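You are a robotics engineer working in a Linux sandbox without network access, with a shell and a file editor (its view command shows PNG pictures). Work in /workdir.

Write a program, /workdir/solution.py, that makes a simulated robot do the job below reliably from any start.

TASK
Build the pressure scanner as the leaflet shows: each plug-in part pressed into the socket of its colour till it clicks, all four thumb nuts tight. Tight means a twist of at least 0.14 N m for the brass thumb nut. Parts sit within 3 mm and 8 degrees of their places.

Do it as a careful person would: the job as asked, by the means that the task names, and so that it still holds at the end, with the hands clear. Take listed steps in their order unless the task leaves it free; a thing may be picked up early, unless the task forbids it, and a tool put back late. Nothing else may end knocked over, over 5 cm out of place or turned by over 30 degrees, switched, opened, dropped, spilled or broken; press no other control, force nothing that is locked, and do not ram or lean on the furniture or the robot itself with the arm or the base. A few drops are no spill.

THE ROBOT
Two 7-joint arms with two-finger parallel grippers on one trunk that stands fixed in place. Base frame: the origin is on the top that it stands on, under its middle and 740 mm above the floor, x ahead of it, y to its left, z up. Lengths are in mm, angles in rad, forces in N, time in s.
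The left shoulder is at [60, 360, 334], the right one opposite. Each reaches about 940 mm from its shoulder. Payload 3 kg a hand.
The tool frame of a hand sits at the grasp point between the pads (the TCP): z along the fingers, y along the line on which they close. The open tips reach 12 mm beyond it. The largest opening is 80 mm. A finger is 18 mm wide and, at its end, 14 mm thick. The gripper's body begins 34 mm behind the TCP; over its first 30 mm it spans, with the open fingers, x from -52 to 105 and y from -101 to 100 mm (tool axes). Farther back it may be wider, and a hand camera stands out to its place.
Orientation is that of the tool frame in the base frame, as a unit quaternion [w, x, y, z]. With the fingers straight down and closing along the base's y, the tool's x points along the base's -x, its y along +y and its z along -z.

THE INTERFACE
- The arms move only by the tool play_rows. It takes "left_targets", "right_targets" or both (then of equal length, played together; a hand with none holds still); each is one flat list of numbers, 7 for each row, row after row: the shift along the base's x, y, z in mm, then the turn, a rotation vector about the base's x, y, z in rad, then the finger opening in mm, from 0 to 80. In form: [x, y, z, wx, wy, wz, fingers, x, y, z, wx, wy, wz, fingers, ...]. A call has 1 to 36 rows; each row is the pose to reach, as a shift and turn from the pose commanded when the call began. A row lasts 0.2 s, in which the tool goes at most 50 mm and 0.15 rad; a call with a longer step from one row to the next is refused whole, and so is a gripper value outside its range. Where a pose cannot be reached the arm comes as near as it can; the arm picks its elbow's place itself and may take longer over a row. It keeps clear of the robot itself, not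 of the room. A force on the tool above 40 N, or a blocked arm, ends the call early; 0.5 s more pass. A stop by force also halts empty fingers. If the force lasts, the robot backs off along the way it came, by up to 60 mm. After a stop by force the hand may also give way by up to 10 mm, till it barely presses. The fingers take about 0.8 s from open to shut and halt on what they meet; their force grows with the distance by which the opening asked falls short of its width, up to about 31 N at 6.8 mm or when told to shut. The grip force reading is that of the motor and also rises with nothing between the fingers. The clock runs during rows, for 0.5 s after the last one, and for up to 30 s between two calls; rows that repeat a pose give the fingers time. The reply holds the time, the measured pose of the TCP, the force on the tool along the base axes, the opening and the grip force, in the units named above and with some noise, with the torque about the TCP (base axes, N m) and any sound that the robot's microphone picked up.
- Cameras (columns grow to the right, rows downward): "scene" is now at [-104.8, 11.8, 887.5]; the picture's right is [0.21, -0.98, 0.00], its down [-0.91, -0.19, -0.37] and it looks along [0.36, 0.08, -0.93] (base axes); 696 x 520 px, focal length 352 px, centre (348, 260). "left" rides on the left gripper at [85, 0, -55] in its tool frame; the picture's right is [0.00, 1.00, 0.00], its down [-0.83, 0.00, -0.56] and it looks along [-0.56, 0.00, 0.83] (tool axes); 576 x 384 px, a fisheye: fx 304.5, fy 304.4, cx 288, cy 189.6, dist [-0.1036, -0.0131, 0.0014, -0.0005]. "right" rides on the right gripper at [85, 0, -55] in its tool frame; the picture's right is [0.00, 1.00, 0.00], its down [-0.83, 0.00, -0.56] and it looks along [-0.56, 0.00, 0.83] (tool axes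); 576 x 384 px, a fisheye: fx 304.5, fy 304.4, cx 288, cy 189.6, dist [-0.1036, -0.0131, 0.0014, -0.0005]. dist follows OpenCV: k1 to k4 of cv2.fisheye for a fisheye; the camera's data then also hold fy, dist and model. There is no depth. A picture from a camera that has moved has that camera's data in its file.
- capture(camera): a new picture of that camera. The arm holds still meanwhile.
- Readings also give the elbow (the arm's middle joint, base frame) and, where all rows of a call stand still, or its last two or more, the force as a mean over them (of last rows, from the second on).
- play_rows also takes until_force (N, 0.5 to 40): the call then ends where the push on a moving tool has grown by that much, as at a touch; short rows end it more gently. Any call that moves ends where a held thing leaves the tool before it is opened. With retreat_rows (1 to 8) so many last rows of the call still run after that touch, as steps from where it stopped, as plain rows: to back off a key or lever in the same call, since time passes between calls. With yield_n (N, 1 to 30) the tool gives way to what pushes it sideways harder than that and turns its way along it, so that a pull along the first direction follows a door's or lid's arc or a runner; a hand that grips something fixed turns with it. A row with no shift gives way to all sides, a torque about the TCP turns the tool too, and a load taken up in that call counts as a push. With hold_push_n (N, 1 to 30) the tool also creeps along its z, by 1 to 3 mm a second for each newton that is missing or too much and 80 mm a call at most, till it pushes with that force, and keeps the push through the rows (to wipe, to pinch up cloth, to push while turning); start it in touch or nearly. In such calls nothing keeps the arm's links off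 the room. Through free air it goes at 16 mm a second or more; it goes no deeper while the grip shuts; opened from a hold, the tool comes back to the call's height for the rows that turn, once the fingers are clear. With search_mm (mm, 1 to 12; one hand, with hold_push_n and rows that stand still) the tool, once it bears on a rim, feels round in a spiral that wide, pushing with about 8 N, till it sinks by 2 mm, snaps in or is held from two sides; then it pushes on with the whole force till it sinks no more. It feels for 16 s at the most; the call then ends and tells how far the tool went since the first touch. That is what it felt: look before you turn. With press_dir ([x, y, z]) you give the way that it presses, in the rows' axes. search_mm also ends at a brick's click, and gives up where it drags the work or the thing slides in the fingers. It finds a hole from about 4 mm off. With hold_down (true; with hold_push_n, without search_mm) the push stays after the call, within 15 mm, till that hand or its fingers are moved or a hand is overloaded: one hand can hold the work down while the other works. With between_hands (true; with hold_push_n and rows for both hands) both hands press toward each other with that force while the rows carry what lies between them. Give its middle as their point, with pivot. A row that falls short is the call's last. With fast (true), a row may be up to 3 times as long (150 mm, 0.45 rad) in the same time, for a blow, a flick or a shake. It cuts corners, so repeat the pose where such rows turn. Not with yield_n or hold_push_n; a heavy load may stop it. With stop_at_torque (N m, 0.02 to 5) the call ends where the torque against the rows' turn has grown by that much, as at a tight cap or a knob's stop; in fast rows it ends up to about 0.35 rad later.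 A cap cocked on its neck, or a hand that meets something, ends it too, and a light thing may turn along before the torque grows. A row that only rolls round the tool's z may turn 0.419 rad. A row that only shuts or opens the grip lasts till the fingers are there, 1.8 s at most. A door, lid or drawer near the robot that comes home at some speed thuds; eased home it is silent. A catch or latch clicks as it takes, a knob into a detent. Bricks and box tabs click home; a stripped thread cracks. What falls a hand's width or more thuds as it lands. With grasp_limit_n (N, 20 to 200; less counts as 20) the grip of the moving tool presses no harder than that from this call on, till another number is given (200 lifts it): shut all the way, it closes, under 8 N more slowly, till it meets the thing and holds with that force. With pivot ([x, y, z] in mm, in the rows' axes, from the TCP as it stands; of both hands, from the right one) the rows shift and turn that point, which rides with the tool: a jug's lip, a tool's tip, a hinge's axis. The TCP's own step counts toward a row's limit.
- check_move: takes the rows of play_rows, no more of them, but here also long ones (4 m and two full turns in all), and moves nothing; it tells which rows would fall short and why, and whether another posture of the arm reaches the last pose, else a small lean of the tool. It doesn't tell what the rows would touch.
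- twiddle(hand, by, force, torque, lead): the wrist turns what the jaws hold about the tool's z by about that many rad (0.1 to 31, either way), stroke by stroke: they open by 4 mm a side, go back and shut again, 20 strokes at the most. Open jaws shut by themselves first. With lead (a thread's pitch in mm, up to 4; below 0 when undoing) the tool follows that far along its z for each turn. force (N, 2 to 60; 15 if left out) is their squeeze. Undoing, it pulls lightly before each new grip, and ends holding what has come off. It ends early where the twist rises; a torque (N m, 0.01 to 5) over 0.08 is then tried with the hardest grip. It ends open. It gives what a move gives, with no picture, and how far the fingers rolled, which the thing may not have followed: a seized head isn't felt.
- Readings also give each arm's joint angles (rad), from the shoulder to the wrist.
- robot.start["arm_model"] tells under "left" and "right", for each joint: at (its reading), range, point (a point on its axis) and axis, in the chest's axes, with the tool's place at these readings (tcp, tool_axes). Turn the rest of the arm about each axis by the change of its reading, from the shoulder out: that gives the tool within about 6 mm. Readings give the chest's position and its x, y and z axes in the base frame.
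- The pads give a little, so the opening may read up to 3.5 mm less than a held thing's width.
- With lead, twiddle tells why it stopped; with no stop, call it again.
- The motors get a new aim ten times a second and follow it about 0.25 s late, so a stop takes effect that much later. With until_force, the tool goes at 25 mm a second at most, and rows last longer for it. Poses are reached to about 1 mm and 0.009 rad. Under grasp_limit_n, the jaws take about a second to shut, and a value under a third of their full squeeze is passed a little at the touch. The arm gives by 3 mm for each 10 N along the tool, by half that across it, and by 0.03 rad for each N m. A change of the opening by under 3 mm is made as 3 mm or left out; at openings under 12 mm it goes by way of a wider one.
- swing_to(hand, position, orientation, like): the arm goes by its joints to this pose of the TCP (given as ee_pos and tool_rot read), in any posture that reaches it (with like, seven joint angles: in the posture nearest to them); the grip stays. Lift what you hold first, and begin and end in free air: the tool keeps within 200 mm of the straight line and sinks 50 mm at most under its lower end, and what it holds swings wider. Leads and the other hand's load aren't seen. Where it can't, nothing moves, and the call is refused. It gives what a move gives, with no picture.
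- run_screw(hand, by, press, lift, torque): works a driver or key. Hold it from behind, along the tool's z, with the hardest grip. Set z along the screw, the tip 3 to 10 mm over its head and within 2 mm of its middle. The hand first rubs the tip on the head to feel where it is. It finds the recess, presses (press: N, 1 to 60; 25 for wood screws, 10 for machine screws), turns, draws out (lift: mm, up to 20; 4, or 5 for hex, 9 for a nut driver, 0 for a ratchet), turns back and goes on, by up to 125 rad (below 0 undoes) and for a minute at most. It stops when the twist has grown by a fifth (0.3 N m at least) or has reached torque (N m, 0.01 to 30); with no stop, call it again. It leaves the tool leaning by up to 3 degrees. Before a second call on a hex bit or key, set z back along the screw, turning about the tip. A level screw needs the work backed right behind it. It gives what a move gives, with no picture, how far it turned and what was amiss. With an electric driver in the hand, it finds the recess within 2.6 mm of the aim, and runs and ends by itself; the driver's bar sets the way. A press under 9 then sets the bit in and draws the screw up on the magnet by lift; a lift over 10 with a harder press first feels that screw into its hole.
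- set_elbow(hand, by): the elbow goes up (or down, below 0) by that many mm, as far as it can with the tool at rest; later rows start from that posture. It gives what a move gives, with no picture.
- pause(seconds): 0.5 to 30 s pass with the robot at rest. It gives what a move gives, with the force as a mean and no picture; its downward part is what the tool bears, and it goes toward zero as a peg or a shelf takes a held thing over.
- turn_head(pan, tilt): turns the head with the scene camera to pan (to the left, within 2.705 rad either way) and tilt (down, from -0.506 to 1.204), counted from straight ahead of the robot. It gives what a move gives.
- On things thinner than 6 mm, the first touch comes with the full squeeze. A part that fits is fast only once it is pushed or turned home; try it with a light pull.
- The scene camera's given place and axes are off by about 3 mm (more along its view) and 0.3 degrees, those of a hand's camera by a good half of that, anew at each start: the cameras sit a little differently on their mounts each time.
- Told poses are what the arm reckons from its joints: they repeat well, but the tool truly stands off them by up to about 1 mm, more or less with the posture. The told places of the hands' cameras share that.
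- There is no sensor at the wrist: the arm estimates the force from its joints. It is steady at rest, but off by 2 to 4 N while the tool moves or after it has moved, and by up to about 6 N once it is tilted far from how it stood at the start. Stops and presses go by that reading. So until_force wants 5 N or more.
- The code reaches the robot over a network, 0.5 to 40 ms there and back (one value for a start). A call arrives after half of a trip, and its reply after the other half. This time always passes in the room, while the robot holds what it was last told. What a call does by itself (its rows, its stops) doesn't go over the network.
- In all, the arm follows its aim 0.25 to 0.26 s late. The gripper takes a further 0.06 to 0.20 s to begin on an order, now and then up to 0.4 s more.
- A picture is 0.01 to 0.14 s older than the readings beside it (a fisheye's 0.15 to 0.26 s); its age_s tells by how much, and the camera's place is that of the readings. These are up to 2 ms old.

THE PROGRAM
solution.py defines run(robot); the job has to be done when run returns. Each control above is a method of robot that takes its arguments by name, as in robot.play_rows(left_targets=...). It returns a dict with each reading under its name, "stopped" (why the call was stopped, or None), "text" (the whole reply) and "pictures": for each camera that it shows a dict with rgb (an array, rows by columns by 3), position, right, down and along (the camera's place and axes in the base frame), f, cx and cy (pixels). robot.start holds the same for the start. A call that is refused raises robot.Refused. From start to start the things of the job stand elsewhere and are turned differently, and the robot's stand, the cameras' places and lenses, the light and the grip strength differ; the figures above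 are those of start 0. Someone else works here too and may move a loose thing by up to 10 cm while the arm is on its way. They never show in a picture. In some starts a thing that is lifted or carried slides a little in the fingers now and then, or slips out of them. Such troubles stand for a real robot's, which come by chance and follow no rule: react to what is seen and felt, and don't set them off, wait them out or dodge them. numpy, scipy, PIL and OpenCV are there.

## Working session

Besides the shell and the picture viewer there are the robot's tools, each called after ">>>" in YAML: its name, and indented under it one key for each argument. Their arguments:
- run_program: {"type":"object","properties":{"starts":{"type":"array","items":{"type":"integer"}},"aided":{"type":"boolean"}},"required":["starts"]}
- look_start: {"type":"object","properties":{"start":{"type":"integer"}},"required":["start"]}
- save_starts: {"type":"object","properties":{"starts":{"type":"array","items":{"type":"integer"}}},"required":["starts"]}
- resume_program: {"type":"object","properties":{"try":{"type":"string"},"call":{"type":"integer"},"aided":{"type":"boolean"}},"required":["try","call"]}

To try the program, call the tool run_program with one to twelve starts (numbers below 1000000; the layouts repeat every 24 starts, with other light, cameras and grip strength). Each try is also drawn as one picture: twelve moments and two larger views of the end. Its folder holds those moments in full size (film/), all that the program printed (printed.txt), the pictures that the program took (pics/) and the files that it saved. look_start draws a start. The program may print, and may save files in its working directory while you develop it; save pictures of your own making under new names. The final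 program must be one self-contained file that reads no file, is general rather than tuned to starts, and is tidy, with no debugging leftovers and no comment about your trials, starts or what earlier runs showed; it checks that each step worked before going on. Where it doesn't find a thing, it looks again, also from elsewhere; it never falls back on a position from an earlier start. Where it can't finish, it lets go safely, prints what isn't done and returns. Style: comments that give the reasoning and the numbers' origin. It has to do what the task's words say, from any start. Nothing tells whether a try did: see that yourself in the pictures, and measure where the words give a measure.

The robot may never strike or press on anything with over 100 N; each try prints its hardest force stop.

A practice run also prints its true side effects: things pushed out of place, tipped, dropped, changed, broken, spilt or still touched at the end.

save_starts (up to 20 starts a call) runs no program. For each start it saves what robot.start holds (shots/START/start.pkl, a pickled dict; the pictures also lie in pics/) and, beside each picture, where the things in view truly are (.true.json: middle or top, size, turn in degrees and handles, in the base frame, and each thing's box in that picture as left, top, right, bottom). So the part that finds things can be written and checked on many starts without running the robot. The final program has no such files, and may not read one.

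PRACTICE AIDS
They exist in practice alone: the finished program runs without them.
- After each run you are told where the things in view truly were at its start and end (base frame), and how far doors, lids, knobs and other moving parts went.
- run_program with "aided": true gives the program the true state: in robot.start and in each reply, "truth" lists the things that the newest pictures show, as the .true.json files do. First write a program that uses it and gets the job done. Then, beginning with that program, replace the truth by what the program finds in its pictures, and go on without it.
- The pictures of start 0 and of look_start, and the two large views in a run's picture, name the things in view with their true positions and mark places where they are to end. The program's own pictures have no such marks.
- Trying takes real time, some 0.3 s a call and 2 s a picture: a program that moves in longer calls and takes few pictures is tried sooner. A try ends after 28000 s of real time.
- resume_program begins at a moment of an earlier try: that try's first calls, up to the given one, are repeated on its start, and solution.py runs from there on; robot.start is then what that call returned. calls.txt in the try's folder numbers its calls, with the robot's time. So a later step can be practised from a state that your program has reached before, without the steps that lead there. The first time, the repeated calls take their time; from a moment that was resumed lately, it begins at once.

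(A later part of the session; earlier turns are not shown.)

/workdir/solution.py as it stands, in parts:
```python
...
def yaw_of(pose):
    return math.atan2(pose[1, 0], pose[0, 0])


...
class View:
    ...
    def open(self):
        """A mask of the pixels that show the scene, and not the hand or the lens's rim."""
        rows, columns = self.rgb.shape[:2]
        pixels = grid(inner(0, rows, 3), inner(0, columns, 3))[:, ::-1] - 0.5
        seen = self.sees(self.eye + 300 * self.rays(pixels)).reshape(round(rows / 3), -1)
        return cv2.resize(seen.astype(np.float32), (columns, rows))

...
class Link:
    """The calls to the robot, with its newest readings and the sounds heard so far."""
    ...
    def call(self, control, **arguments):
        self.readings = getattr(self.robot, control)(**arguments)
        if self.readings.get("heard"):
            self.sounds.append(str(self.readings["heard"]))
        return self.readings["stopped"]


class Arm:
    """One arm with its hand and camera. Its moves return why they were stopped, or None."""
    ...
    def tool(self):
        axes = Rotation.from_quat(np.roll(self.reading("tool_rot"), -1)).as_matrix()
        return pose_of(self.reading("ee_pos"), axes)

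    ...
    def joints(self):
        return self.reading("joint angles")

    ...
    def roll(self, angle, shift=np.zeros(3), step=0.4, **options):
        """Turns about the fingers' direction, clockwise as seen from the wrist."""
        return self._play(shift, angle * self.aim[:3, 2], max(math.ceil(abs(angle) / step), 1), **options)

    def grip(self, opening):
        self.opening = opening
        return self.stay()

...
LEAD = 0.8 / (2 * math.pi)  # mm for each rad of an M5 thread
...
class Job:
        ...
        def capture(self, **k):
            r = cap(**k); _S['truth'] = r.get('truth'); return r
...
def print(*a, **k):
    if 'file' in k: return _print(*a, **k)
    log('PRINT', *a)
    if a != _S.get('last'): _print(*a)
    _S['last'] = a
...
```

>>> run_program:
  starts: [19,5,13,1,0,4]
  aided: true

```text
start 19: the program ran to its end; ended at 1072 s after 639 calls; force stops 1, the hardest at 40 N; side effects: none; picture: runs/028_start19/film.png
truly, at the start (base frame, mm): scanner base middle [288.0, 34.0, 28.0], turned -91.0 degrees; sensor board middle [255.0, 213.0, 22.0], turned 96.0 degrees; logger board middle [372.0, 203.0, 20.0], turned 79.0 degrees; steel spacer middle [414.0, -57.0, 10.0], turned -115.0 degrees; steel spacer middle [190.0, 36.0, 10.0], turned -154.0 degrees; steel spacer middle [436.0, -115.0, 10.0], turned -54.0 degrees; steel spacer middle [172.0, -180.0, 10.0], turned 8.0 degrees; red pressure sensor middle [354.0, -295.0, 12.0], turned -139.0 degrees; yellow pressure sensor middle [447.0, 1.0, 12.0], turned 107.0 degrees; blue pressure sensor middle [164.0, 93.0, 12.0], turned 136.0 degrees; white pressure sensor middle [66.0, -97.0, 12.0], turned 133.0 degrees; controller module middle [378.0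, -387.0, 8.0], turned 78.0 degrees; terminal block middle [421.0, -340.0, 10.0], turned -177.0 degrees; brass thumb nut middle [100.0, 150.0, 6.0], turned 92.0 degrees; brass thumb nut middle [349.0, 315.0, 6.0], turned 72.0 degrees; brass thumb nut middle [477.0, -275.0, 6.0], turned 87.0 degrees
truly, at the end (base frame, mm): scanner base middle [285.0, 36.0, 28.0], turned -92.0 degrees; sensor board middle [285.0, 36.0, 28.0], turned -92.0 degrees; logger board middle [301.0, 36.0, 49.0], turned -91.0 degrees; steel spacer middle [323.0, -27.0, 33.0], turned -117.0 degrees; steel spacer middle [275.0, -26.0, 33.0], turned -56.0 degrees; red pressure sensor middle [255.0, 85.0, 37.0], turned -93.0 degrees; yellow pressure sensor middle [254.0, 54.0, 37.0], turned 88.0 degrees; blue pressure sensor middle [252.0, 22.0, 37.0], turned 88.0 degrees; white pressure sensor middle [251.0, -10.0, 37.0], turned -93.0 degrees; controller module middle [301.0, 52.0, 58.0], turned 88.0 degrees; terminal block middle [300.0, 12.0, 60.0], turned -92.0 degrees; brass thumb nut middle [279.0, 98.0, 51.0], turned 37.0 degrees; brass thumb nut middle [327.0, 97.0, 51.0], turned 20.0 degrees; brass thumb nut middle [323.0, -27.0, 51.0], turned 131.0 degrees; brass thumb nut middle [275.0, -26.0, 51.0], turned -102.0 degrees
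The pressure scanner is built.

start 5: the program ran to its end; ended at 1124 s after 680 calls; force stops 0; side effects: none; picture: runs/028_start5/film.png
truly, at the start (base frame, mm): scanner base middle [344.0, -33.0, 28.0], turned 30.0 degrees; sensor board middle [155.0, 126.0, 16.0], turned -4.0 degrees; logger board middle [440.0, 234.0, 6.0], turned -26.0 degrees; steel spacer middle [189.0, -160.0, 10.0], turned 43.0 degrees; steel spacer middle [85.0, -220.0, 10.0], turned 25.0 degrees; steel spacer middle [206.0, -384.0, 10.0], turned 112.0 degrees; steel spacer middle [37.0, -111.0, 10.0], turned 5.0 degrees; red pressure sensor middle [170.0, -119.0, 12.0], turned -3.0 degrees; yellow pressure sensor middle [385.0, -393.0, 12.0], turned 145.0 degrees; blue pressure sensor middle [395.0, -142.0, 12.0], turned -82.0 degrees; white pressure sensor middle [386.0, -458.0, 12.0], turned -163.0 degrees; controller module middle [284.0, -466.0, 8.0], turned 67.0 degrees; terminal block middle [425.0, -350.0, 10.0], turned -56.0 degrees; brass thumb nut middle [159.0, -233.0, 6.0], turned -94.0 degrees; brass thumb nut middle [394.0, -190.0, 6.0], turned 43.0 degrees; brass thumb nut middle [415.0, -279.0, 6.0], turned 171.0 degrees
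truly, at the end (base frame, mm): scanner base middle [335.0, -32.0, 28.0], turned 29.0 degrees; sensor board middle [334.0, -32.0, 28.0], turned 29.0 degrees; logger board middle [328.0, -18.0, 49.0], turned 29.0 degrees; steel spacer middle [261.0, -27.0, 33.0], turned 71.0 degrees; steel spacer middle [393.0, -9.0, 33.0], turned -8.0 degrees; steel spacer middle [285.0, -69.0, 33.0], turned 65.0 degrees; red pressure sensor middle [308.0, -83.0, 37.0], turned 29.0 degrees; yellow pressure sensor middle [336.0, -68.0, 37.0], turned -151.0 degrees; blue pressure sensor middle [364.0, -52.0, 37.0], turned -152.0 degrees; white pressure sensor middle [392.0, -37.0, 37.0], turned -152.0 degrees; controller module middle [314.0, -25.0, 58.0], turned 29.0 degrees; terminal block middle [349.0, -6.0, 60.0], turned 29.0 degrees; brass thumb nut middle [285.0, -69.0, 51.0], turned 178.0 degrees; brass thumb nut middle [393.0, -9.0, 51.0], turned 4.0 degrees; brass thumb nut middle [262.0, -27.0, 51.0], turned -163.0 degrees; brass thumb nut middle [370.0, 33.0, 51.0], turned -150.0 degrees
Trying again: the white sensor has shifted in the fingers.
Trying again: the spacer has shifted in the fingers.
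Trying again: the thumb nut has shifted in the fingers.
Trying again: the base is no longer where it was.
Trying again: the arm was stopped on its way.
The pressure scanner is built.

start 13: the program ran to its end; ended at 990 s after 613 calls; force stops 0; side effects: none; picture: runs/028_start13/film.png
truly, at the start (base frame, mm): scanner base middle [332.0, 165.0, 28.0], turned 21.0 degrees; sensor board middle [116.0, 170.0, 8.0], turned -177.0 degrees; logger board middle [313.0, 381.0, 20.0], turned -71.0 degrees; steel spacer middle [329.0, 33.0, 10.0], turned 37.0 degrees; steel spacer middle [159.0, 1.0, 10.0], turned 44.0 degrees; steel spacer middle [85.0, -71.0, 10.0], turned 180.0 degrees; steel spacer middle [386.0, -188.0, 10.0], turned 3.0 degrees; red pressure sensor middle [104.0, 40.0, 12.0], turned -126.0 degrees; yellow pressure sensor middle [177.0, -82.0, 12.0], turned -55.0 degrees; blue pressure sensor middle [130.0, -100.0, 12.0], turned -104.0 degrees; white pressure sensor middle [276.0, -260.0, 12.0], turned 45.0 degrees; controller module middle [481.0, -96.0, 8.0], turned 163.0 degrees; terminal block middle [206.0, 56.0, 10.0], turned 178.0 degrees; brass thumb nut middle [194.0, 261.0, 6.0], turned 168.0 degrees; brass thumb nut middle [374.0, -36.0, 6.0], turned -148.0 degrees; brass thumb nut middle [309.0, -176.0, 6.0], turned -31.0 degrees
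truly, at the end (base frame, mm): scanner base middle [330.0, 162.0, 28.0], turned 22.0 degrees; sensor board middle [330.0, 162.0, 29.0], turned 23.0 degrees; logger board middle [324.0, 176.0, 49.0], turned 22.0 degrees; red pressure sensor middle [298.0, 114.0, 37.0], turned -158.0 degrees; yellow pressure sensor middle [327.0, 126.0, 37.0], turned 21.0 degrees; blue pressure sensor middle [357.0, 138.0, 37.0], turned 22.0 degrees; white pressure sensor middle [387.0, 150.0, 37.0], turned 23.0 degrees; controller module middle [309.0, 170.0, 58.0], turned -159.0 degrees; terminal block middle [346.0, 185.0, 60.0], turned -158.0 degrees; brass thumb nut middle [391.0, 178.0, 52.0], turned 113.0 degrees; brass thumb nut middle [276.0, 131.0, 51.0], turned -139.0 degrees; brass thumb nut middle [258.0, 175.0, 51.0], turned -84.0 degrees; brass thumb nut middle [372.0, 222.0, 53.0], turned -12.0 degrees
Trying again: there is no free way for the arm.
Trying again: the thumb nut is not seen in its place.
The pressure scanner is built.

start 1: the program ran to its end; ended at 1156 s after 717 calls; force stops 2, the hardest at 40 N; side effects: none; picture: runs/028_start1/film.png
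truly, at the start (base frame, mm): scanner base middle [300.0, -80.0, 28.0], turned -90.0 degrees; sensor board middle [150.0, 168.0, 8.0], turned 116.0 degrees; logger board middle [454.0, 215.0, 6.0], turned -89.0 degrees; steel spacer middle [334.0, -181.0, 10.0], turned 55.0 degrees; steel spacer middle [406.0, -111.0, 10.0], turned 121.0 degrees; steel spacer middle [395.0, -444.0, 10.0], turned -155.0 degrees; yellow pressure sensor middle [78.0, -230.0, 12.0], turned -24.0 degrees; blue pressure sensor middle [254.0, 22.0, 12.0], turned -84.0 degrees; white pressure sensor middle [421.0, -151.0, 12.0], turned -166.0 degrees; controller module middle [418.0, -261.0, 8.0], turned 32.0 degrees; terminal block middle [34.0, -175.0, 10.0], turned 89.0 degrees; brass thumb nut middle [187.0, -159.0, 6.0], turned 92.0 degrees; brass thumb nut middle [95.0, 1.0, 6.0], turned -155.0 degrees; brass thumb nut middle [178.0, -223.0, 6.0], turned -172.0 degrees; brass thumb nut middle [410.0, -192.0, 6.0], turned -9.0 degrees; leaflet middle [584.0, -122.0, 133.0], turned -82.0 degrees
truly, at the end (base frame, mm): scanner base middle [303.0, -74.0, 28.0], turned -91.0 degrees; sensor board middle [303.0, -74.0, 28.0], turned -91.0 degrees; logger board middle [319.0, -74.0, 49.0], turned -91.0 degrees; steel spacer middle [343.0, -13.0, 33.0], turned 56.0 degrees; steel spacer middle [296.0, -12.0, 33.0], turned 169.0 degrees; steel spacer middle [343.0, -137.0, 33.0], turned 112.0 degrees; steel spacer middle [294.0, -136.0, 33.0], turned -112.0 degrees; red pressure sensor middle [271.0, -25.0, 37.0], turned 90.0 degrees; yellow pressure sensor middle [271.0, -57.0, 37.0], turned -92.0 degrees; blue pressure sensor middle [270.0, -89.0, 37.0], turned -90.0 degrees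; white pressure sensor middle [270.0, -121.0, 37.0], turned -91.0 degrees; controller module middle [319.0, -58.0, 58.0], turned -91.0 degrees; terminal block middle [318.0, -98.0, 60.0], turned 90.0 degrees; brass thumb nut middle [294.0, -136.0, 51.0], turned 81.0 degrees; brass thumb nut middle [295.0, -12.0, 51.0], turned 155.0 degrees; brass thumb nut middle [343.0, -13.0, 51.0], turned 157.0 degrees
Trying again: the arm was stopped on its way.
Trying again: the thumb nut has shifted in the fingers.
The pressure scanner is built.

start 0: the program ran to its end; ended at 1002 s after 650 calls; force stops 1, the hardest at 40 N; side effects: none; picture: runs/028_start0/film.png
truly, at the start (base frame, mm): scanner base middle [299.0, -36.0, 28.0], turned -89.0 degrees; sensor board middle [149.0, 67.0, 8.0], turned 84.0 degrees; logger board middle [313.0, 331.0, 14.0], turned -107.0 degrees; steel spacer middle [403.0, 130.0, 10.0], turned 47.0 degrees; steel spacer middle [294.0, -308.0, 10.0], turned 60.0 degrees; steel spacer middle [422.0, -91.0, 10.0], turned 149.0 degrees; red pressure sensor middle [177.0, -180.0, 12.0], turned -73.0 degrees; yellow pressure sensor middle [54.0, -154.0, 12.0], turned 172.0 degrees; blue pressure sensor middle [231.0, 230.0, 12.0], turned 23.0 degrees; white pressure sensor middle [336.0, 98.0, 12.0], turned -88.0 degrees; controller module middle [114.0, -98.0, 8.0], turned -16.0 degrees; terminal block middle [190.0, -73.0, 10.0], turned -65.0 degrees; brass thumb nut middle [263.0, 121.0, 6.0], turned -152.0 degrees; brass thumb nut middle [291.0, 74.0, 6.0], turned -154.0 degrees; brass thumb nut middle [352.0, 141.0, 6.0], turned 80.0 degrees; brass thumb nut middle [399.0, -243.0, 6.0], turned 2.0 degrees
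truly, at the end (base frame, mm): scanner base middle [295.0, -34.0, 28.0], turned -89.0 degrees; sensor board middle [294.0, -33.0, 29.0], turned -89.0 degrees; logger board middle [311.0, -33.0, 49.0], turned -89.0 degrees; steel spacer middle [336.0, -94.0, 33.0], turned 151.0 degrees; steel spacer middle [288.0, -96.0, 33.0], turned 52.0 degrees; red pressure sensor middle [262.0, 14.0, 37.0], turned -90.0 degrees; yellow pressure sensor middle [262.0, -18.0, 37.0], turned -89.0 degrees; blue pressure sensor middle [263.0, -50.0, 37.0], turned -89.0 degrees; white pressure sensor middle [263.0, -82.0, 37.0], turned -90.0 degrees; controller module middle [311.0, -17.0, 58.0], turned 90.0 degrees; terminal block middle [311.0, -57.0, 60.0], turned -89.0 degrees; brass thumb nut middle [336.0, -95.0, 51.0], turned 173.0 degrees; brass thumb nut middle [286.0, 28.0, 53.0], turned -83.0 degrees; brass thumb nut middle [288.0, -96.0, 53.0], turned 145.0 degrees; brass thumb nut middle [334.0, 29.0, 53.0], turned 136.0 degrees
Trying again: the yellow sensor has shifted in the fingers.
Trying again: the fingers did not get down round the red sensor.
Trying again: the thumb nut is not seen in its place.
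The pressure scanner is built.

start 4: the program ran to its end; ended at 1260 s after 796 calls; force stops 1, the hardest at 40 N; side effects: none; picture: runs/028_start4/film.png
truly, at the start (base frame, mm): scanner base middle [336.0, 13.0, 28.0], turned -85.0 degrees; sensor board middle [200.0, 207.0, 21.0], turned 125.0 degrees; logger board middle [448.0, 283.0, 14.0], turned -159.0 degrees; steel spacer middle [145.0, -75.0, 10.0], turned -165.0 degrees; steel spacer middle [138.0, -173.0, 10.0], turned 5.0 degrees; steel spacer middle [83.0, -134.0, 10.0], turned -145.0 degrees; steel spacer middle [188.0, -96.0, 10.0], turned 142.0 degrees; red pressure sensor middle [461.0, -318.0, 12.0], turned 102.0 degrees; yellow pressure sensor middle [391.0, -219.0, 12.0], turned -15.0 degrees; blue pressure sensor middle [38.0, -169.0, 12.0], turned -31.0 degrees; white pressure sensor middle [319.0, -204.0, 12.0], turned 157.0 degrees; controller module middle [495.0, -270.0, 8.0], turned -5.0 degrees; terminal block middle [189.0, 30.0, 10.0], turned -159.0 degrees; brass thumb nut middle [137.0, 34.0, 6.0], turned 50.0 degrees; brass thumb nut middle [410.0, -150.0, 6.0], turned -106.0 degrees; brass thumb nut middle [217.0, -28.0, 6.0], turned 92.0 degrees
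truly, at the end (base frame, mm): scanner base middle [333.0, 12.0, 28.0], turned -83.0 degrees; sensor board middle [333.0, 11.0, 29.0], turned -83.0 degrees; logger board middle [349.0, 14.0, 49.0], turned -83.0 degrees; steel spacer middle [317.0, 72.0, 33.0], turned -143.0 degrees; steel spacer middle [333.0, -51.0, 33.0], turned -92.0 degrees; steel spacer middle [380.0, -45.0, 33.0], turned 165.0 degrees; red pressure sensor middle [295.0, 54.0, 37.0], turned 97.0 degrees; yellow pressure sensor middle [299.0, 23.0, 37.0], turned -83.0 degrees; blue pressure sensor middle [303.0, -9.0, 37.0], turned -83.0 degrees; white pressure sensor middle [307.0, -41.0, 37.0], turned 97.0 degrees; controller module middle [347.0, 30.0, 58.0], turned 97.0 degrees; terminal block middle [352.0, -10.0, 60.0], turned -82.0 degrees; brass thumb nut middle [381.0, -45.0, 51.0], turned -107.0 degrees; brass thumb nut middle [333.0, -51.0, 54.0], turned 67.0 degrees; brass thumb nut middle [318.0, 72.0, 52.0], turned -80.0 degrees; brass thumb nut middle [365.0, 78.0, 51.0], turned 48.0 degrees
Trying again: the fingers did not get down round the sensor board.
Trying again: the base is no longer where it was.
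Trying again: the thumb nut is not seen in its place.
The pressure scanner is built.
```

```bash
cd /workdir; dev/lg 028 -g '!!|over 40|above 40|blocked' | cut -c1-150; dev/lg 028_0 -g 'STEP|DONE th|twist_home' | tail -16
```

```text
0:c110 !! see_hold Setback the yellow sensor has shifted in the fingers
0:c154 !! pick Setback the fingers did not get down round the red sensor
0:c362 !! check_fitted Setback the thumb nut is not seen in its place
0:c434 !! check_fitted Setback the thumb nut is not seen in its place
0:c450 !! check_fitted Setback the thumb nut is not seen in its place
1:c59 !! call Refused it found no way there; nothing moved
1:c101 !! call Refused it found no way there; nothing moved
1:c102 !! call Refused it found no way there; nothing moved
1:c103 !! call Refused it found no way there; nothing moved
1:c104 !! call Refused it found no way there; nothing moved
1:c105 !! call Refused it found no way there; nothing moved
1:c106 !! call Refused it found no way there; nothing moved
1:c107 !! pick Setback the arm was stopped on its way
1:c268 !! call Refused it found no way there; nothing moved
1:c270 !! call Refused it found no way there; nothing moved
1:c271 !! call Refused it found no way there; nothing moved
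1:c548 !! see_hold Setback the thumb nut has shifted in the fingers
1:c570 !! see_hold Setback the thumb nut has shifted in the fingers
4:c31 !! pick Setback the fingers did not get down round the sensor board
4:c415 !! see_work Setback the base is no longer where it was
4:c439 !! check_fitted Setback the thumb nut is not seen in its place
4:c459 !! check_fitted Setback the thumb nut is not seen in its place
4:c483 !! check_fitted Setback the thumb nut is not seen in its place
4:c624 !! check_fitted Setback the thumb nut is not seen in its place
4:c640 !! check_fitted Setback the thumb nut is not seen in its place
4:c700 !! check_fitted Setback the thumb nut is not seen in its place
5:c57 !! see_hold Setback the white sensor has shifted in the fingers
5:c183 !! see_hold Setback the spacer has shifted in the fingers
5:c384 !! see_hold Setback the thumb nut has shifted in the fingers
5:c540 !! see_work Setback the base is no longer where it was
5:c654 !! line_up Setback the arm was stopped on its way
13:c224 !! call Refused it found no way there; nothing moved
13:c225 !! call Refused it found no way there; nothing moved
13:c226 !! call Refused it found no way there; nothing moved
13:c239 !! install Setback there is no free way for the arm
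13:c242 !! install Setback there is no free way for the arm
13:c277 !! call Refused it found no way there; nothing moved
13:c278 !! call Refused it found no way there; nothing moved
13:c279 !! call Refused it found no way there; nothing moved
13:c280 !! call Refused it found no way there; nothing moved
13:c281 !! call Refused it found no way there; nothing moved
13:c514 !! check_fitted Setback the thumb nut is not seen in its place
c419 twist_home False
c431 twist_home True
c434 STEP 11 thumb nut [62. 40. 49.5]
c447 twist_home True
c450 STEP 11 thumb nut [62. 40. 49.5]
c483 twist_home True
c486 DONE thumb nut
c486 STEP 12 thumb nut [62. -8. 49.5]
c524 twist_home False
c544 twist_home True
c547 DONE thumb nut
c547 STEP 13 thumb nut [-62. -8. 49.5]
c592 twist_home True
c595 DONE thumb nut
c595 STEP 14 terminal block (24, 16, 49.3)
c623 STEP 15 controller (-16, 16, 49.3)
```

```bash
cd /workdir && dev/lg 028_0 322 366 -a | cut -c1-175; grep -n "torque" runs/028_start0/log.txt | grep STOP | head -2 | cut -c1-330; tail -5 runs/028_start0/calls.txt | cut -c1-300
```

```text
c322 . play_ r [336.5 26.8 67.7] F [1.2 -0.4 -1.4] gap 21.9
c323 . play_ r [336.3 26.4 108.1] F [-0.5 -0.9 -0.8] gap 21.9
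c324 view 85 right [418.6 51.2 163.4]
c324 seated f0.66 e0.75 c0.75 [0.4 -0. 0.3] yaw 0 tilt 0.6
c325 . swing r [337.1 27.7 106.9] F [-1.2 0. 0.4] gap 21.9
c326 . play_ r [337.1 28.2 107. ] F [-0.3 0. -0.5] gap 24.8
c327 view 86 right [419.5 53. 162.3]
c327 work f0.38 e0.63 c0.19 [297.9 -34.6 0. ] yaw -89 tilt 0.1 ERR [-1.1 1.4 -1. ] tilt 0
c328 . play_ r [336.7 28.1 67.1] F [0.5 0.4 0.2] gap 24.8 uf
c329 . play_ r [335.3 27.9 68.2] F [-0.1 0. -1.2] gap 24.8
c330 . play_ r [336.3 28.2 68.2] F [2.6 0.3 0.4] gap 16.7
c331 . play_ r [335.9 27.9 67.6] F [0.5 0.1 2.9] gap 16.7 {'stop_at_torque': 0.2}
c332 . play_ r [336. 28. 66.6] F [0. 1. -0.6] gap 24.6
c333 . play_ r [335.9 28.5 67. ] F [0.5 0. -1.1] gap 24.6
c334 . play_ r [336.2 28.4 67.1] F [1.7 -1.1 -0.3] gap 17.0
c335 . play_ r [335.9 28.5 66.5] F [0.7 0.7 -2.2] gap 16.7 {'stop_at_torque': 0.2}
c336 . play_ r [335.9 28.5 66.4] F [-0.6 1.1 -2.7] gap 24.8
c337 . play_ r [336.3 28.4 66.4] F [0.8 1.3 0.2] gap 24.8
c338 . play_ r [335.9 28. 66.4] F [1.3 0.6 -0.7] gap 16.7
c339 . play_ r [335.9 27.9 66.1] F [-0.2 0.5 0.2] gap 16.7 {'stop_at_torque': 0.2} STOP the torque grew by the amount asked
c340 . play_ r [336. 27.7 66.1] F [0.7 1.2 -0.9] gap 24.8
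c341 . play_ r [336. 27.7 66.2] F [0.8 1.1 -0.9] gap 24.8
c342 . play_ r [335.9 27.7 66.3] F [0.8 1. -0.6] gap 16.7
c343 . play_ r [335.9 27.7 66.1] F [-0.4 -0.4 -0.3] gap 16.7 {'stop_at_torque': 0.24}
c344 . play_ r [336. 27.7 66.1] F [-0.5 0.3 -0.4] gap 24.6
c345 . play_ r [335.9 27.7 66.1] F [-0.4 0.3 -0.6] gap 24.6
c346 . play_ r [335.9 27.7 66.2] F [-0.4 0.3 -0.3] gap 16.7
c347 . play_ r [335.9 27.8 66.1] F [-0.7 0.4 -1.6] gap 16.7 {'stop_at_torque': 0.17}
c347 twist_home False
c348 . play_ r [335.9 27.8 66. ] F [-0.9 -0.2 -1.7] gap 24.6
c349 . play_ r [336. 27.5 66.3] F [0. -1.1 -0.4] gap 24.6
c350 . play_ r [336.1 27.7 66.3] F [-0.2 -0.2 0.5] gap 16.5
c351 . play_ r [336.1 27.7 66.2] F [0.7 1.2 0.9] gap 16.5 {'stop_at_torque': 0.2} STOP the torque grew by the amount asked
c352 . play_ r [336.1 27.7 66.2] F [0.8 1.3 0.3] gap 24.3
c353 . play_ r [336.1 27.7 66.2] F [1. 1.1 0.4] gap 24.3
c354 . play_ r [336.1 27.7 66.2] F [0.9 1.2 0.6] gap 16.5
c355 . play_ r [336.1 27.7 66. ] F [1.1 0.9 -0.9] gap 16.5 {'stop_at_torque': 0.24}
c356 . play_ r [336.1 27.7 66. ] F [1.1 1. -1. ] gap 24.3
c357 . play_ r [336.1 27.7 66. ] F [1.1 0.9 -0.9] gap 24.3
c358 . play_ r [336.1 27.7 66. ] F [1.2 0.9 -0.8] gap 16.5
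c359 . play_ r [336.1 27.7 66. ] F [-0.4 1. -1.7] gap 16.5 {'stop_at_torque': 0.17} STOP the torque grew by the amount asked
c359 twist_home True
c360 . play_ r [336.1 27.7 65.9] F [-0.5 1.2 -1.8] gap 24.3
c361 . play_ r [335.8 27.6 106. ] F [0.3 0.6 0.3] gap 24.3
c362 view 87 right [398.3 -29.8 161. ]
c362 seated f0.56 e0.68 c0.65 [-0.7 0.2 3.5] yaw -0 tilt 0.9
c362 !! check_fitted Setback the thumb nut is not seen in its place
c362 PRINT Trying again: the thumb nut is not seen in its place.
c362 STEP 10 thumb nut [-62. 40. 49.5]
c363 . swing r [343.2 20.9 141.4] F [-0.1 1.1 -1.2] gap 24.3
c364 view 88 right [403.7 -39.3 196. ]
c364 work f0.52 e0.66 c0.58 [297.9 -33.5 0. ] yaw -88 tilt 0.1 ERR [-0.1 2.5 -1. ] tilt 0
c364 seated f0.56 e0.68 c0.63 [0.1 0. -2.7] yaw 0 tilt 0.4
c365 . swing r [334.9 30.3 107.3] F [0.7 0.7 -0.7] gap 24.3
c366 . play_ r [335. 30.3 107.5] F [0.7 0.6 -0.5] gap 24.3
468: 510.8 c339    . play_ r [335.9  27.9  66.1] F [-0.2  0.5  0.2] gap 16.7 {'stop_at_torque': 0.2} STOP stopped in row 6 (right hand): the torque grew by the amount asked; the commanded pose is now the measured one 
481: 532.6 c351    . play_ r [336.1  27.7  66.2] F [0.7 1.2 0.9] gap 16.5 {'stop_at_torque': 0.2} STOP stopped in row 3 (right hand): the torque grew by the amount asked; the commanded pose is now the measured one 
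646 995.6 s play_rows
647 997.0 s play_rows
648 998.1 s play_rows
649 998.6 s capture
650 1002.1 s swing_to
```

```bash
cd /workdir && grep -l twiddle runs/0[01]*/solution.py runs/020*/solution.py | xargs -n1 dirname | while read d; do grep -q twiddle $d/calls.txt && echo $d && grep -i -A1 -E "twid|rolled" $d/printed.txt | cut -c1-420 | head -8; done; cat dev/x_core.py | head -50
```

```text
runs/012_start19
runs/020_start19
import math, time, pickle, json
import numpy as np, cv2
from scipy.spatial.transform import Rotation as Rot

LOG=open("log.txt","w")
def print(*a,**k):
    import builtins; builtins.print(*a,file=LOG,flush=True)
def quat_R(q): return Rot.from_quat([q[1],q[2],q[3],q[0]]).as_matrix()
def R_quat(R):
    q=Rot.from_matrix(R).as_quat(); return [float(q[3]),float(q[0]),float(q[1]),float(q[2])]
def rv(v): return Rot.from_rotvec(v).as_matrix()
def Rz(a): return rv([0,0,a])
DOWN=np.diag([-1.,1.,-1.])
def down(yaw=0.,pitch=0.):
    return Rz(yaw)@DOWN@rv([0,pitch,0])
CAM=np.array([85.,0,-55]); ALONG=np.array([-0.5616,0,0.8274])
class XX:
    def __init__(s,robot):
        s.r=robot; s.last=robot.start; s.n=0
        s.p={h:np.array(s.last[h+'_ee_pos']) for h in('left','right')}
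        s.R={h:quat_R(s.last[h+'_tool_rot']) for h in('left','right')}
        s.g={h:min(80.,s.last[h+'_finger_gap']+.1) for h in('left','right')}
    def show(s,h,tag=''):
        l=s.last
        print(tag,'t',l['time'],h,l[h+'_ee_pos'],'cmd',np.round(s.p[h],1),'F',l[h+'_force'],'T',l[h+'_wrist_torque'],'gap',l[h+'_finger_gap'],l[h+'_finger_force'],'q',l[h+'_joint angles'],l['stopped'],flush=True)
    def move(s,h,p=None,R=None,g=None,step=45,turn=0.14,hold=0,**kw):
        p=s.p[h] if p is None else np.array(p,float); R=s.R[h] if R is None else R; g=s.g[h] if g is None else g
        d=p-s.p[h]; w=Rot.from_matrix(R@s.R[h].T).as_rotvec()
        n=max(1,math.ceil(np.linalg.norm(d)/step),math.ceil(np.linalg.norm(w)/turn))
        rows=[]
        for i in list(range(1,n+1))+[n]*hold: rows+=[*(d*i/n),*(w*i/n),g]
        t=time.time()
        s.last=s.r.play_rows(**{h+'_targets':[float(x) for x in rows]},**kw)
        s.p[h],s.R[h],s.g[h]=p,R,g
        s.show(h,'move %.1fs'%(time.time()-t))
        if s.last['stopped'] or 'hold_push_n' in kw or np.linalg.norm(s.last[h+'_ee_pos']-p)>3:
            print(s.last['text'][:400])
            s.p[h]=np.array(s.last[h+'_ee_pos']); s.R[h]=quat_R(s.last[h+'_tool_rot'])
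        return s.last
    def cap(s,h,name):
        t=time.time()
        r=s.r.capture(camera=h)
        pickle.dump(r,open(name+'.pkl','wb')); print('cap',name,'%.1fs'%(time.time()-t))
        return r
    def look(s,h,pt,dist,R,name):
        p=np.array(pt)-R@(CAM+ALONG*dist)
        s.move(h,p,R,hold=1); return s.cap(h,name)
```

```bash
cd /workdir && for d in runs/012_start19 runs/020_start19; do grep -n -B2 -A3 "twiddle" $d/solution.py | cut -c1-200; grep -i -E "twid|rolled|stroke" $d/log.txt | cut -c1-420 | head -8; grep -B1 twiddle $d/calls.txt; done
```

```text
696-    V(x,h,name+'_in',M)
697-    for k in range(3):
698:        t=time.time(); x.last=robot.twiddle(hand=h,by=31,force=15,torque=.2,lead=.8); x.show(h,'twiddle %.0f'%(time.time()-t)); extra(x)
699-        V(x,h,name+'_tw%d'%k,M)
twiddle 81 t 281.2 right [326.8, 92.9, 62.8] cmd [325.4  93.3  64.1] F [-0.1, -0.4, -0.7] T [0.08, 0.07, -0.21] gap 27.3 0.1 q [1.602, 0.501, -0.511, 2.272, 0.545, 0.48, 2.077] None
{'stopped': None, 'time': 281.2, 'fingers rolled': 17.104, 'strokes': 6}
twiddle 94 t 351.9 right [327.4, 92.5, 61.2] cmd [325.4  93.3  64.1] F [-0.1, 0.0, -1.8] T [-0.07, 0.03, -0.23] gap 26.2 0.0 q [1.625, 0.513, -0.534, 2.265, 0.574, 0.489, 2.072] None
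{'stopped': None, 'time': 351.9, 'fingers rolled': 18.85, 'strokes': 7}
twiddle 33 t 376.6 right [327.6, 92.6, 60.3] cmd [325.4  93.3  64.1] F [-0.7, -1.2, -1.5] T [0.09, -0.05, -0.15] gap 26.2 0.1 q [1.136, 0.436, -0.087, 2.292, 0.096, 0.417, 0.489] the twist at the wrist rose to the torque asked for
{'stopped': 'the twist at the wrist rose to the torque asked for', 'time': 376.6, 'fingers rolled': 1.78, 'strokes': 3}
140 221.8 s capture
141 281.2 s twiddle
142 281.9 s capture
143 351.9 s twiddle
144 352.5 s capture
145 376.6 s twiddle
691-    roll(x,h,1e-4,23); tru(x,h)
692-    for tq in (.2,.3,.4):
693:        t=time.time(); x.last=robot.twiddle(hand=h,by=.5,force=15,torque=tq,lead=.8); x.show(h,'twiddle %.0f'%(time.time()-t)); extra(x); tru(x,h)
twiddle 11 t 383.9 right [329.1, 94.9, 63.1] cmd [329.   94.9  63. ] F [0.2, -1.6, -0.2] T [0.0, 0.02, -0.19] gap 26.6 0.0 q [0.241, 0.602, 0.735, 2.234, -0.771, 0.576, -1.812] None
{'stopped': None, 'time': 383.9, 'fingers rolled': 0.506, 'strokes': 1}
twiddle 9 t 389.9 right [329.7, 95.1, 63.1] cmd [329.   94.9  63. ] F [-0.8, -1.4, -0.8] T [0.02, 0.01, -0.11] gap 27.0 0.0 q [0.325, 0.562, 0.653, 2.243, -0.681, 0.541, -1.372] None
{'stopped': None, 'time': 389.9, 'fingers rolled': 0.506, 'strokes': 1}
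twiddle 16 t 395.9 right [329.4, 94.7, 63.3] cmd [329.   94.9  63. ] F [0.5, 2.1, -0.8] T [-0.19, 0.05, -0.14] gap 27.9 0.1 q [0.414, 0.524, 0.565, 2.257, -0.588, 0.499, -0.937] None
{'stopped': None, 'time': 395.9, 'fingers rolled': 0.506, 'strokes': 1}
258 377.8 s capture
259 383.9 s twiddle
260 383.9 s capture
261 389.9 s twiddle
262 390.0 s capture
263 395.9 s twiddle
```

```bash
cd /workdir && cat src/*.py > solution.py && cat >> solution.py <<'E'

def run(robot):
    import pickle
    np.set_printoptions(precision=2, suppress=True, linewidth=200)
    L=open('log.txt','w')
    link=Link(robot); print('arm_model' in robot.start)
    arm=Arm.__new__(Arm); arm.link,arm.side,arm.held=link,'right',None; arm.aim=arm.tool; arm.opening=24.5
    def show(t,r=None):
        R=link.readings; print(t,R['time'],'q7',R['right_joint angles'][6],'T',R['right_wrist_torque'],'z',R['right_ee_pos'][2],'Fz',R['right_force'][2],'gap',R['right_finger_gap'],R['right_finger_force'],str(r or '')[:16],file=L,flush=True)
    def tru():
        T=robot.capture(camera='right')['truth']; t=min((t for t in T if 'nut' in t['name']),key=lambda t:np.linalg.norm(t['centre']-arm.tool[:3,3])); print('   TRUE',{k:v for k,v in t.items() if k in('centre','turn','turned','yaw')},file=L,flush=True)
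    def to(q,**k):
        s=1 if SENSE else -1
        return arm.roll((q-arm.joints[6])*s,**k)
    q0=arm.joints[6]; arm.roll(0.2); global SENSE; SENSE=arm.joints[6]>q0; show('probe'); 
    lo,hi=(-3.3,1.8) if SENSE else (1.8,-3.3)
    for s in range(9):
        to(lo); show('back'); arm.grip(0); show('grip')
        if s in(0,8):
            for k in range(8): show(' small',arm.roll(0.1,step=0.05))
            link.call('pause',seconds=1); show(' pause')
            for k in range(6): show(' mid',arm.roll(0.6,step=0.2))
        else:
            for k in range(4): show(' fast',arm.roll(1.27,-0.14*Z))
        arm.grip(24.5); show('open')
        if s in(0,5,6,7,8): tru()
E
python3 -c "import solution"
```

```text
(no output)
```

>>> resume_program:
  try: "028_start0"
  call: 328
  aided: true

```text
start 0: the program ran to its end; ended at 603 s after 91 calls; force stops 0; side effects: none; picture: runs/029_start0/film.png
truly, at the start (base frame, mm): scanner base middle [299.0, -36.0, 28.0], turned -89.0 degrees; sensor board middle [149.0, 67.0, 8.0], turned 84.0 degrees; logger board middle [313.0, 331.0, 14.0], turned -107.0 degrees; steel spacer middle [403.0, 130.0, 10.0], turned 47.0 degrees; steel spacer middle [294.0, -308.0, 10.0], turned 60.0 degrees; steel spacer middle [422.0, -91.0, 10.0], turned 149.0 degrees; red pressure sensor middle [177.0, -180.0, 12.0], turned -73.0 degrees; yellow pressure sensor middle [54.0, -154.0, 12.0], turned 172.0 degrees; blue pressure sensor middle [231.0, 230.0, 12.0], turned 23.0 degrees; white pressure sensor middle [336.0, 98.0, 12.0], turned -88.0 degrees; controller module middle [114.0, -98.0, 8.0], turned -16.0 degrees; terminal block middle [190.0, -73.0, 10.0], turned -65.0 degrees; brass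 thumb nut middle [263.0, 121.0, 6.0], turned -152.0 degrees; brass thumb nut middle [291.0, 74.0, 6.0], turned -154.0 degrees; brass thumb nut middle [352.0, 141.0, 6.0], turned 80.0 degrees; brass thumb nut middle [399.0, -243.0, 6.0], turned 2.0 degrees
truly, at the end (base frame, mm): scanner base middle [299.0, -35.0, 28.0], turned -88.0 degrees; sensor board middle [298.0, -35.0, 29.0], turned -88.0 degrees; logger board middle [315.0, -34.0, 49.0], turned -88.0 degrees; steel spacer middle [289.0, 27.0, 33.0], turned -12.0 degrees; steel spacer middle [337.0, 27.0, 33.0], turned 156.0 degrees; steel spacer middle [341.0, -95.0, 33.0], turned 151.0 degrees; red pressure sensor middle [265.0, 12.0, 37.0], turned -89.0 degrees; yellow pressure sensor middle [266.0, -20.0, 37.0], turned -88.0 degrees; blue pressure sensor middle [267.0, -52.0, 37.0], turned -88.0 degrees; white pressure sensor middle [268.0, -84.0, 37.0], turned -89.0 degrees; controller module middle [114.0, -98.0, 8.0], turned -16.0 degrees; terminal block middle [190.0, -73.0, 10.0], turned -65.0 degrees; brass thumb nut middle [263.0, 121.0, 6.0], turned -152.0 degrees; brass thumb nut middle [291.0, 74.0, 6.0], turned -154.0 degrees; brass thumb nut middle [352.0, 141.0, 6.0], turned 80.0 degrees; brass thumb nut middle [337.0, 28.0, 51.0], turned -2.0 degrees
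True
```

```bash
cd /workdir && cut -c1-110 runs/029_start0/log.txt | sed -e 's/ gap / g/' | awk 'NR<=33 || NR>=55'
```

```text
probe 488.1 q7 -2.211 T [0.07, 0.15, 0.29] z 67.0 Fz -0.7 g24.8 0.0 
back 489.2 q7 -3.164 T [0.07, 0.22, 0.04] z 67.0 Fz -0.7 g24.8 0.2 
grip 490.3 q7 -3.156 T [-0.05, 0.11, 0.13] z 67.0 Fz -0.6 g16.2 31.2 
 small 491.3 q7 -3.074 T [0.18, 0.13, -0.02] z 67.0 Fz -0.8 g16.2 30.9 
 small 492.2 q7 -2.978 T [0.03, 0.1, 0.0] z 67.0 Fz -2.0 g16.2 30.7 
 small 493.1 q7 -2.89 T [-0.13, 0.21, 0.11] z 67.0 Fz -0.4 g16.2 31.0 
 small 494.0 q7 -2.803 T [-0.23, 0.14, -0.04] z 67.0 Fz -0.9 g16.2 31.4 
 small 494.9 q7 -2.71 T [0.12, 0.02, 0.05] z 67.0 Fz -0.5 g16.2 30.9 
 small 495.9 q7 -2.641 T [-0.05, 0.13, -0.08] z 66.9 Fz -0.5 g16.2 32.0 
 small 496.8 q7 -2.555 T [-0.33, 0.2, 0.05] z 66.9 Fz 0.7 g16.2 31.0 
 small 497.7 q7 -2.466 T [-0.08, 0.15, 0.04] z 66.9 Fz -1.1 g16.2 31.3 
 pause 499.2 q7 -2.466 T [-0.06, 0.17, 0.02] z 66.9 Fz -1.3 g16.2 31.2 
 mid 500.3 q7 -1.93 T [-0.04, 0.08, 0.01] z 66.8 Fz -0.9 g16.2 30.7 
 mid 501.4 q7 -1.414 T [-0.03, 0.07, 0.33] z 66.8 Fz -0.1 g16.2 30.8 
 mid 502.6 q7 -0.888 T [0.09, 0.31, 0.07] z 66.8 Fz -0.5 g16.2 31.1 
 mid 503.7 q7 -0.377 T [-0.04, 0.09, 0.17] z 66.7 Fz -1.3 g16.2 31.1 
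 mid 504.8 q7 0.141 T [0.12, 0.16, -0.01] z 66.7 Fz -0.6 g16.2 30.9 
 mid 505.9 q7 0.674 T [-0.04, 0.04, 0.02] z 66.4 Fz -1.3 g16.2 31.0 
open 507.3 q7 0.677 T [-0.06, -0.05, 0.1] z 67.3 Fz -1.0 g24.0 0.1 
   TRUE {'centre': [291.0, 74.0, 6.0], 'yaw': -154.0}
back 510.0 q7 -2.787 T [0.27, 0.26, 0.25] z 67.2 Fz -1.0 g24.0 0.0 
grip 510.9 q7 -2.787 T [0.15, 0.26, 0.25] z 67.3 Fz -0.7 g15.9 30.7 
 fast 512.2 q7 -1.677 T [0.16, 0.02, -0.01] z 67.5 Fz -0.1 g15.9 30.9 
 fast 513.5 q7 -0.564 T [0.09, 0.06, 0.08] z 67.0 Fz 0.8 g15.9 30.9 
 fast 515.0 q7 0.518 T [0.09, 0.43, 0.09] z 67.1 Fz -0.2 g15.9 31.5 
 fast 516.3 q7 1.635 T [-0.17, 0.1, 0.13] z 66.7 Fz -0.3 g15.9 30.8 
open 518.1 q7 1.639 T [-0.14, 0.06, 0.13] z 66.7 Fz 0.0 g24.8 0.0 
back 521.2 q7 -2.681 T [-0.02, 0.01, -0.01] z 66.9 Fz -0.8 g24.8 0.0 
grip 522.4 q7 -2.67 T [0.02, 0.11, -0.02] z 67.0 Fz 0.7 g16.7 31.4 
 fast 523.7 q7 -1.574 T [-0.01, 0.02, -0.05] z 66.9 Fz -1.5 g16.5 30.6 
 fast 525.0 q7 -0.464 T [-0.1, 0.1, -0.03] z 66.9 Fz 1.2 g16.5 31.0 
 fast 526.3 q7 0.646 T [-0.02, 0.03, 0.06] z 66.6 Fz -1.2 g16.5 31.8 
 fast 527.6 q7 1.752 T [-0.19, 0.22, 0.09] z 66.5 Fz 0.1 g16.5 30.9 
open 560.5 q7 1.773 T [-0.24, 0.04, -0.21] z 65.0 Fz -0.2 g24.8 0.1 
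   TRUE {'centre': [337.0, 28.0, 52.0], 'yaw': 147.0}
back 563.7 q7 -2.639 T [-0.09, 0.02, 0.0] z 65.4 Fz -0.1 g24.8 0.0 
grip 564.6 q7 -2.632 T [-0.15, 0.0, 0.02] z 65.5 Fz 0.1 g15.9 31.6 
 fast 565.9 q7 -1.536 T [-0.04, 0.26, 0.08] z 65.2 Fz 0.8 g15.9 30.9 
 fast 567.2 q7 -0.433 T [-0.27, 0.16, -0.03] z 65.0 Fz -0.3 g15.9 31.1 
 fast 568.5 q7 0.667 T [-0.19, 0.24, -0.06] z 64.9 Fz -0.2 g15.9 30.9 
 fast 569.9 q7 1.778 T [-0.06, 0.21, 0.22] z 65.0 Fz -1.4 g15.9 30.9 
open 571.3 q7 1.777 T [-0.06, 0.1, 0.23] z 65.0 Fz -1.5 g24.8 0.1 
   TRUE {'centre': [337.0, 28.0, 51.0], 'yaw': -145.0}
back 574.4 q7 -2.634 T [-0.03, 0.03, -0.04] z 65.0 Fz -1.0 g24.8 0.1 
grip 575.5 q7 -2.625 T [0.1, 0.04, 0.01] z 65.0 Fz -1.2 g16.7 31.1 
 fast 576.9 q7 -1.531 T [-0.18, 0.29, 0.15] z 64.8 Fz -0.5 g16.7 31.0 
 fast 578.2 q7 -0.417 T [0.05, 0.28, 0.0] z 64.5 Fz -1.0 g16.7 30.6 
 fast 579.5 q7 0.675 T [0.05, 0.2, 0.14] z 64.5 Fz -0.2 g15.9 31.5 
 fast 580.8 q7 1.778 T [-0.09, -0.19, 0.06] z 64.7 Fz -0.9 g16.5 31.3 
open 581.7 q7 1.787 T [-0.14, 0.05, -0.16] z 64.7 Fz -0.8 g24.6 0.1 
   TRUE {'centre': [337.0, 28.0, 51.0], 'yaw': 1.0}
back 584.9 q7 -2.627 T [-0.06, -0.01, 0.06] z 64.3 Fz -1.2 g24.6 0.0 
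grip 585.8 q7 -2.62 T [0.02, 0.17, -0.02] z 64.3 Fz -1.4 g16.2 31.3 
 small 586.7 q7 -2.529 T [-0.04, 0.24, -0.15] z 64.3 Fz -2.5 g15.9 30.8 
 small 587.6 q7 -2.447 T [-0.04, -0.06, 0.33] z 64.3 Fz -1.8 g15.9 30.8 
 small 588.5 q7 -2.365 T [-0.03, 0.01, 0.3] z 64.3 Fz -0.2 g16.2 31.4 
 small 589.5 q7 -2.293 T [-0.05, -0.08, 0.35] z 64.3 Fz -0.3 g16.5 31.3 
 small 590.4 q7 -2.204 T [-0.06, 0.07, 0.26] z 64.3 Fz -1.3 g16.7 30.9 
 small 591.3 q7 -2.117 T [0.14, 0.26, 0.1] z 64.3 Fz 0.4 g17.0 30.9 
 small 592.2 q7 -2.026 T [0.05, 0.09, 0.24] z 64.3 Fz 0.6 g16.7 31.2 
 small 593.1 q7 -1.936 T [-0.05, 0.15, -0.03] z 64.3 Fz -1.8 g16.2 30.9 
 pause 594.6 q7 -1.934 T [-0.13, 0.13, -0.08] z 64.3 Fz -1.7 g16.2 31.1 
 mid 595.8 q7 -1.435 T [0.21, 0.22, 0.02] z 64.3 Fz -0.3 g16.7 31.1 
 mid 596.9 q7 -0.897 T [-0.13, 0.12, 0.32] z 64.3 Fz 0.4 g16.5 30.8 
 mid 598.0 q7 -0.372 T [0.17, 0.16, 0.36] z 64.3 Fz -0.7 g15.9 30.6 
 mid 599.1 q7 0.14 T [0.08, 0.01, 0.02] z 64.4 Fz -1.2 g16.2 31.0 
 mid 600.2 q7 0.648 T [-0.05, 0.09, 0.0] z 64.4 Fz -0.3 g16.7 31.1 
 mid 601.4 q7 1.178 T [-0.01, 0.22, 0.17] z 64.6 Fz 0.0 g16.7 30.3 
open 602.8 q7 1.185 T [0.03, 0.19, 0.03] z 64.5 Fz -0.3 g24.6 0.1 
   TRUE {'centre': [337.0, 28.0, 51.0], 'yaw': -2.0}
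```

```bash
cd /workdir && python3 - <<'E'
s=open('solution.py').read(); i=s.index("    for s in range(9):")
s=s[:i]+'''    def trial(tq,step,ang):
        a=arm.tool; r=arm.roll(ang,-LEAD*ang*Z*(arm.tool[2,3]>63.5),step=step,stop_at_torque=tq)
        d=(yaw_of(a)-yaw_of(arm.tool)+.2)%(2*math.pi)-.2
        return f"{d:.2f}" if r else '-'
    def series(name,tq,step,ang,n):
        out=[]
        for k in range(n):
            if arm.joints[6]+ang>1.8:
                arm.grip(24.5); to(-3.3); arm.grip(0)
            elif name=='tight':
                arm.grip(24.5); arm.grip(0)
            out.append(trial(tq,step,ang)+f"/{arm.gap}")
        print(name,tq,step,*out,link.sounds,file=L,flush=True)
    to(-3.3); arm.grip(0)
    for tq in (.14,.2,.26):
        for step in (.05,.15): series('free',tq,step,.6,8)
    tru()
    for k in range(3):
        arm.grip(24.5); to(-3.3); arm.grip(0); print(trial(.45,.4,4.8),file=L); arm.grip(24.5); tru()
    for tq in (.2,.26,.32,.4,.5,.65):
        for step in (.05,.15): series('tight',tq,step,.6,5)
        arm.grip(24.5); tru()
    print(robot.capture(camera='right')['truth'][-1],file=L)
'''
open('solution.py','w').write(s)
E
python3 -c "import solution"
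```

```text
(no output)
```

>>> resume_program:
  try: "028_start0"
  call: 328
  aided: true

```text
start 0: the program ran to its end; ended at 906 s after 280 calls; force stops 0; side effects: none; picture: runs/030_start0/film.png
truly, at the start (base frame, mm): scanner base middle [299.0, -36.0, 28.0], turned -89.0 degrees; sensor board middle [149.0, 67.0, 8.0], turned 84.0 degrees; logger board middle [313.0, 331.0, 14.0], turned -107.0 degrees; steel spacer middle [403.0, 130.0, 10.0], turned 47.0 degrees; steel spacer middle [294.0, -308.0, 10.0], turned 60.0 degrees; steel spacer middle [422.0, -91.0, 10.0], turned 149.0 degrees; red pressure sensor middle [177.0, -180.0, 12.0], turned -73.0 degrees; yellow pressure sensor middle [54.0, -154.0, 12.0], turned 172.0 degrees; blue pressure sensor middle [231.0, 230.0, 12.0], turned 23.0 degrees; white pressure sensor middle [336.0, 98.0, 12.0], turned -88.0 degrees; controller module middle [114.0, -98.0, 8.0], turned -16.0 degrees; terminal block middle [190.0, -73.0, 10.0], turned -65.0 degrees; brass thumb nut middle [263.0, 121.0, 6.0], turned -152.0 degrees; brass thumb nut middle [291.0, 74.0, 6.0], turned -154.0 degrees; brass thumb nut middle [352.0, 141.0, 6.0], turned 80.0 degrees; brass thumb nut middle [399.0, -243.0, 6.0], turned 2.0 degrees
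truly, at the end (base frame, mm): scanner base middle [299.0, -35.0, 28.0], turned -88.0 degrees; sensor board middle [298.0, -34.0, 29.0], turned -88.0 degrees; logger board middle [315.0, -34.0, 49.0], turned -88.0 degrees; steel spacer middle [289.0, 27.0, 33.0], turned -12.0 degrees; steel spacer middle [337.0, 28.0, 33.0], turned 156.0 degrees; steel spacer middle [293.0, -97.0, 33.0], turned 53.0 degrees; red pressure sensor middle [265.0, 13.0, 37.0], turned -89.0 degrees; yellow pressure sensor middle [266.0, -19.0, 37.0], turned -89.0 degrees; blue pressure sensor middle [267.0, -51.0, 37.0], turned -88.0 degrees; white pressure sensor middle [268.0, -83.0, 37.0], turned -89.0 degrees; controller module middle [114.0, -98.0, 8.0], turned -16.0 degrees; terminal block middle [190.0, -73.0, 10.0], turned -65.0 degrees; brass thumb nut middle [263.0, 121.0, 6.0], turned -152.0 degrees; brass thumb nut middle [291.0, 74.0, 6.0], turned -154.0 degrees; brass thumb nut middle [352.0, 141.0, 6.0], turned 80.0 degrees; brass thumb nut middle [337.0, 28.0, 51.0], turned -15.0 degrees
True
```

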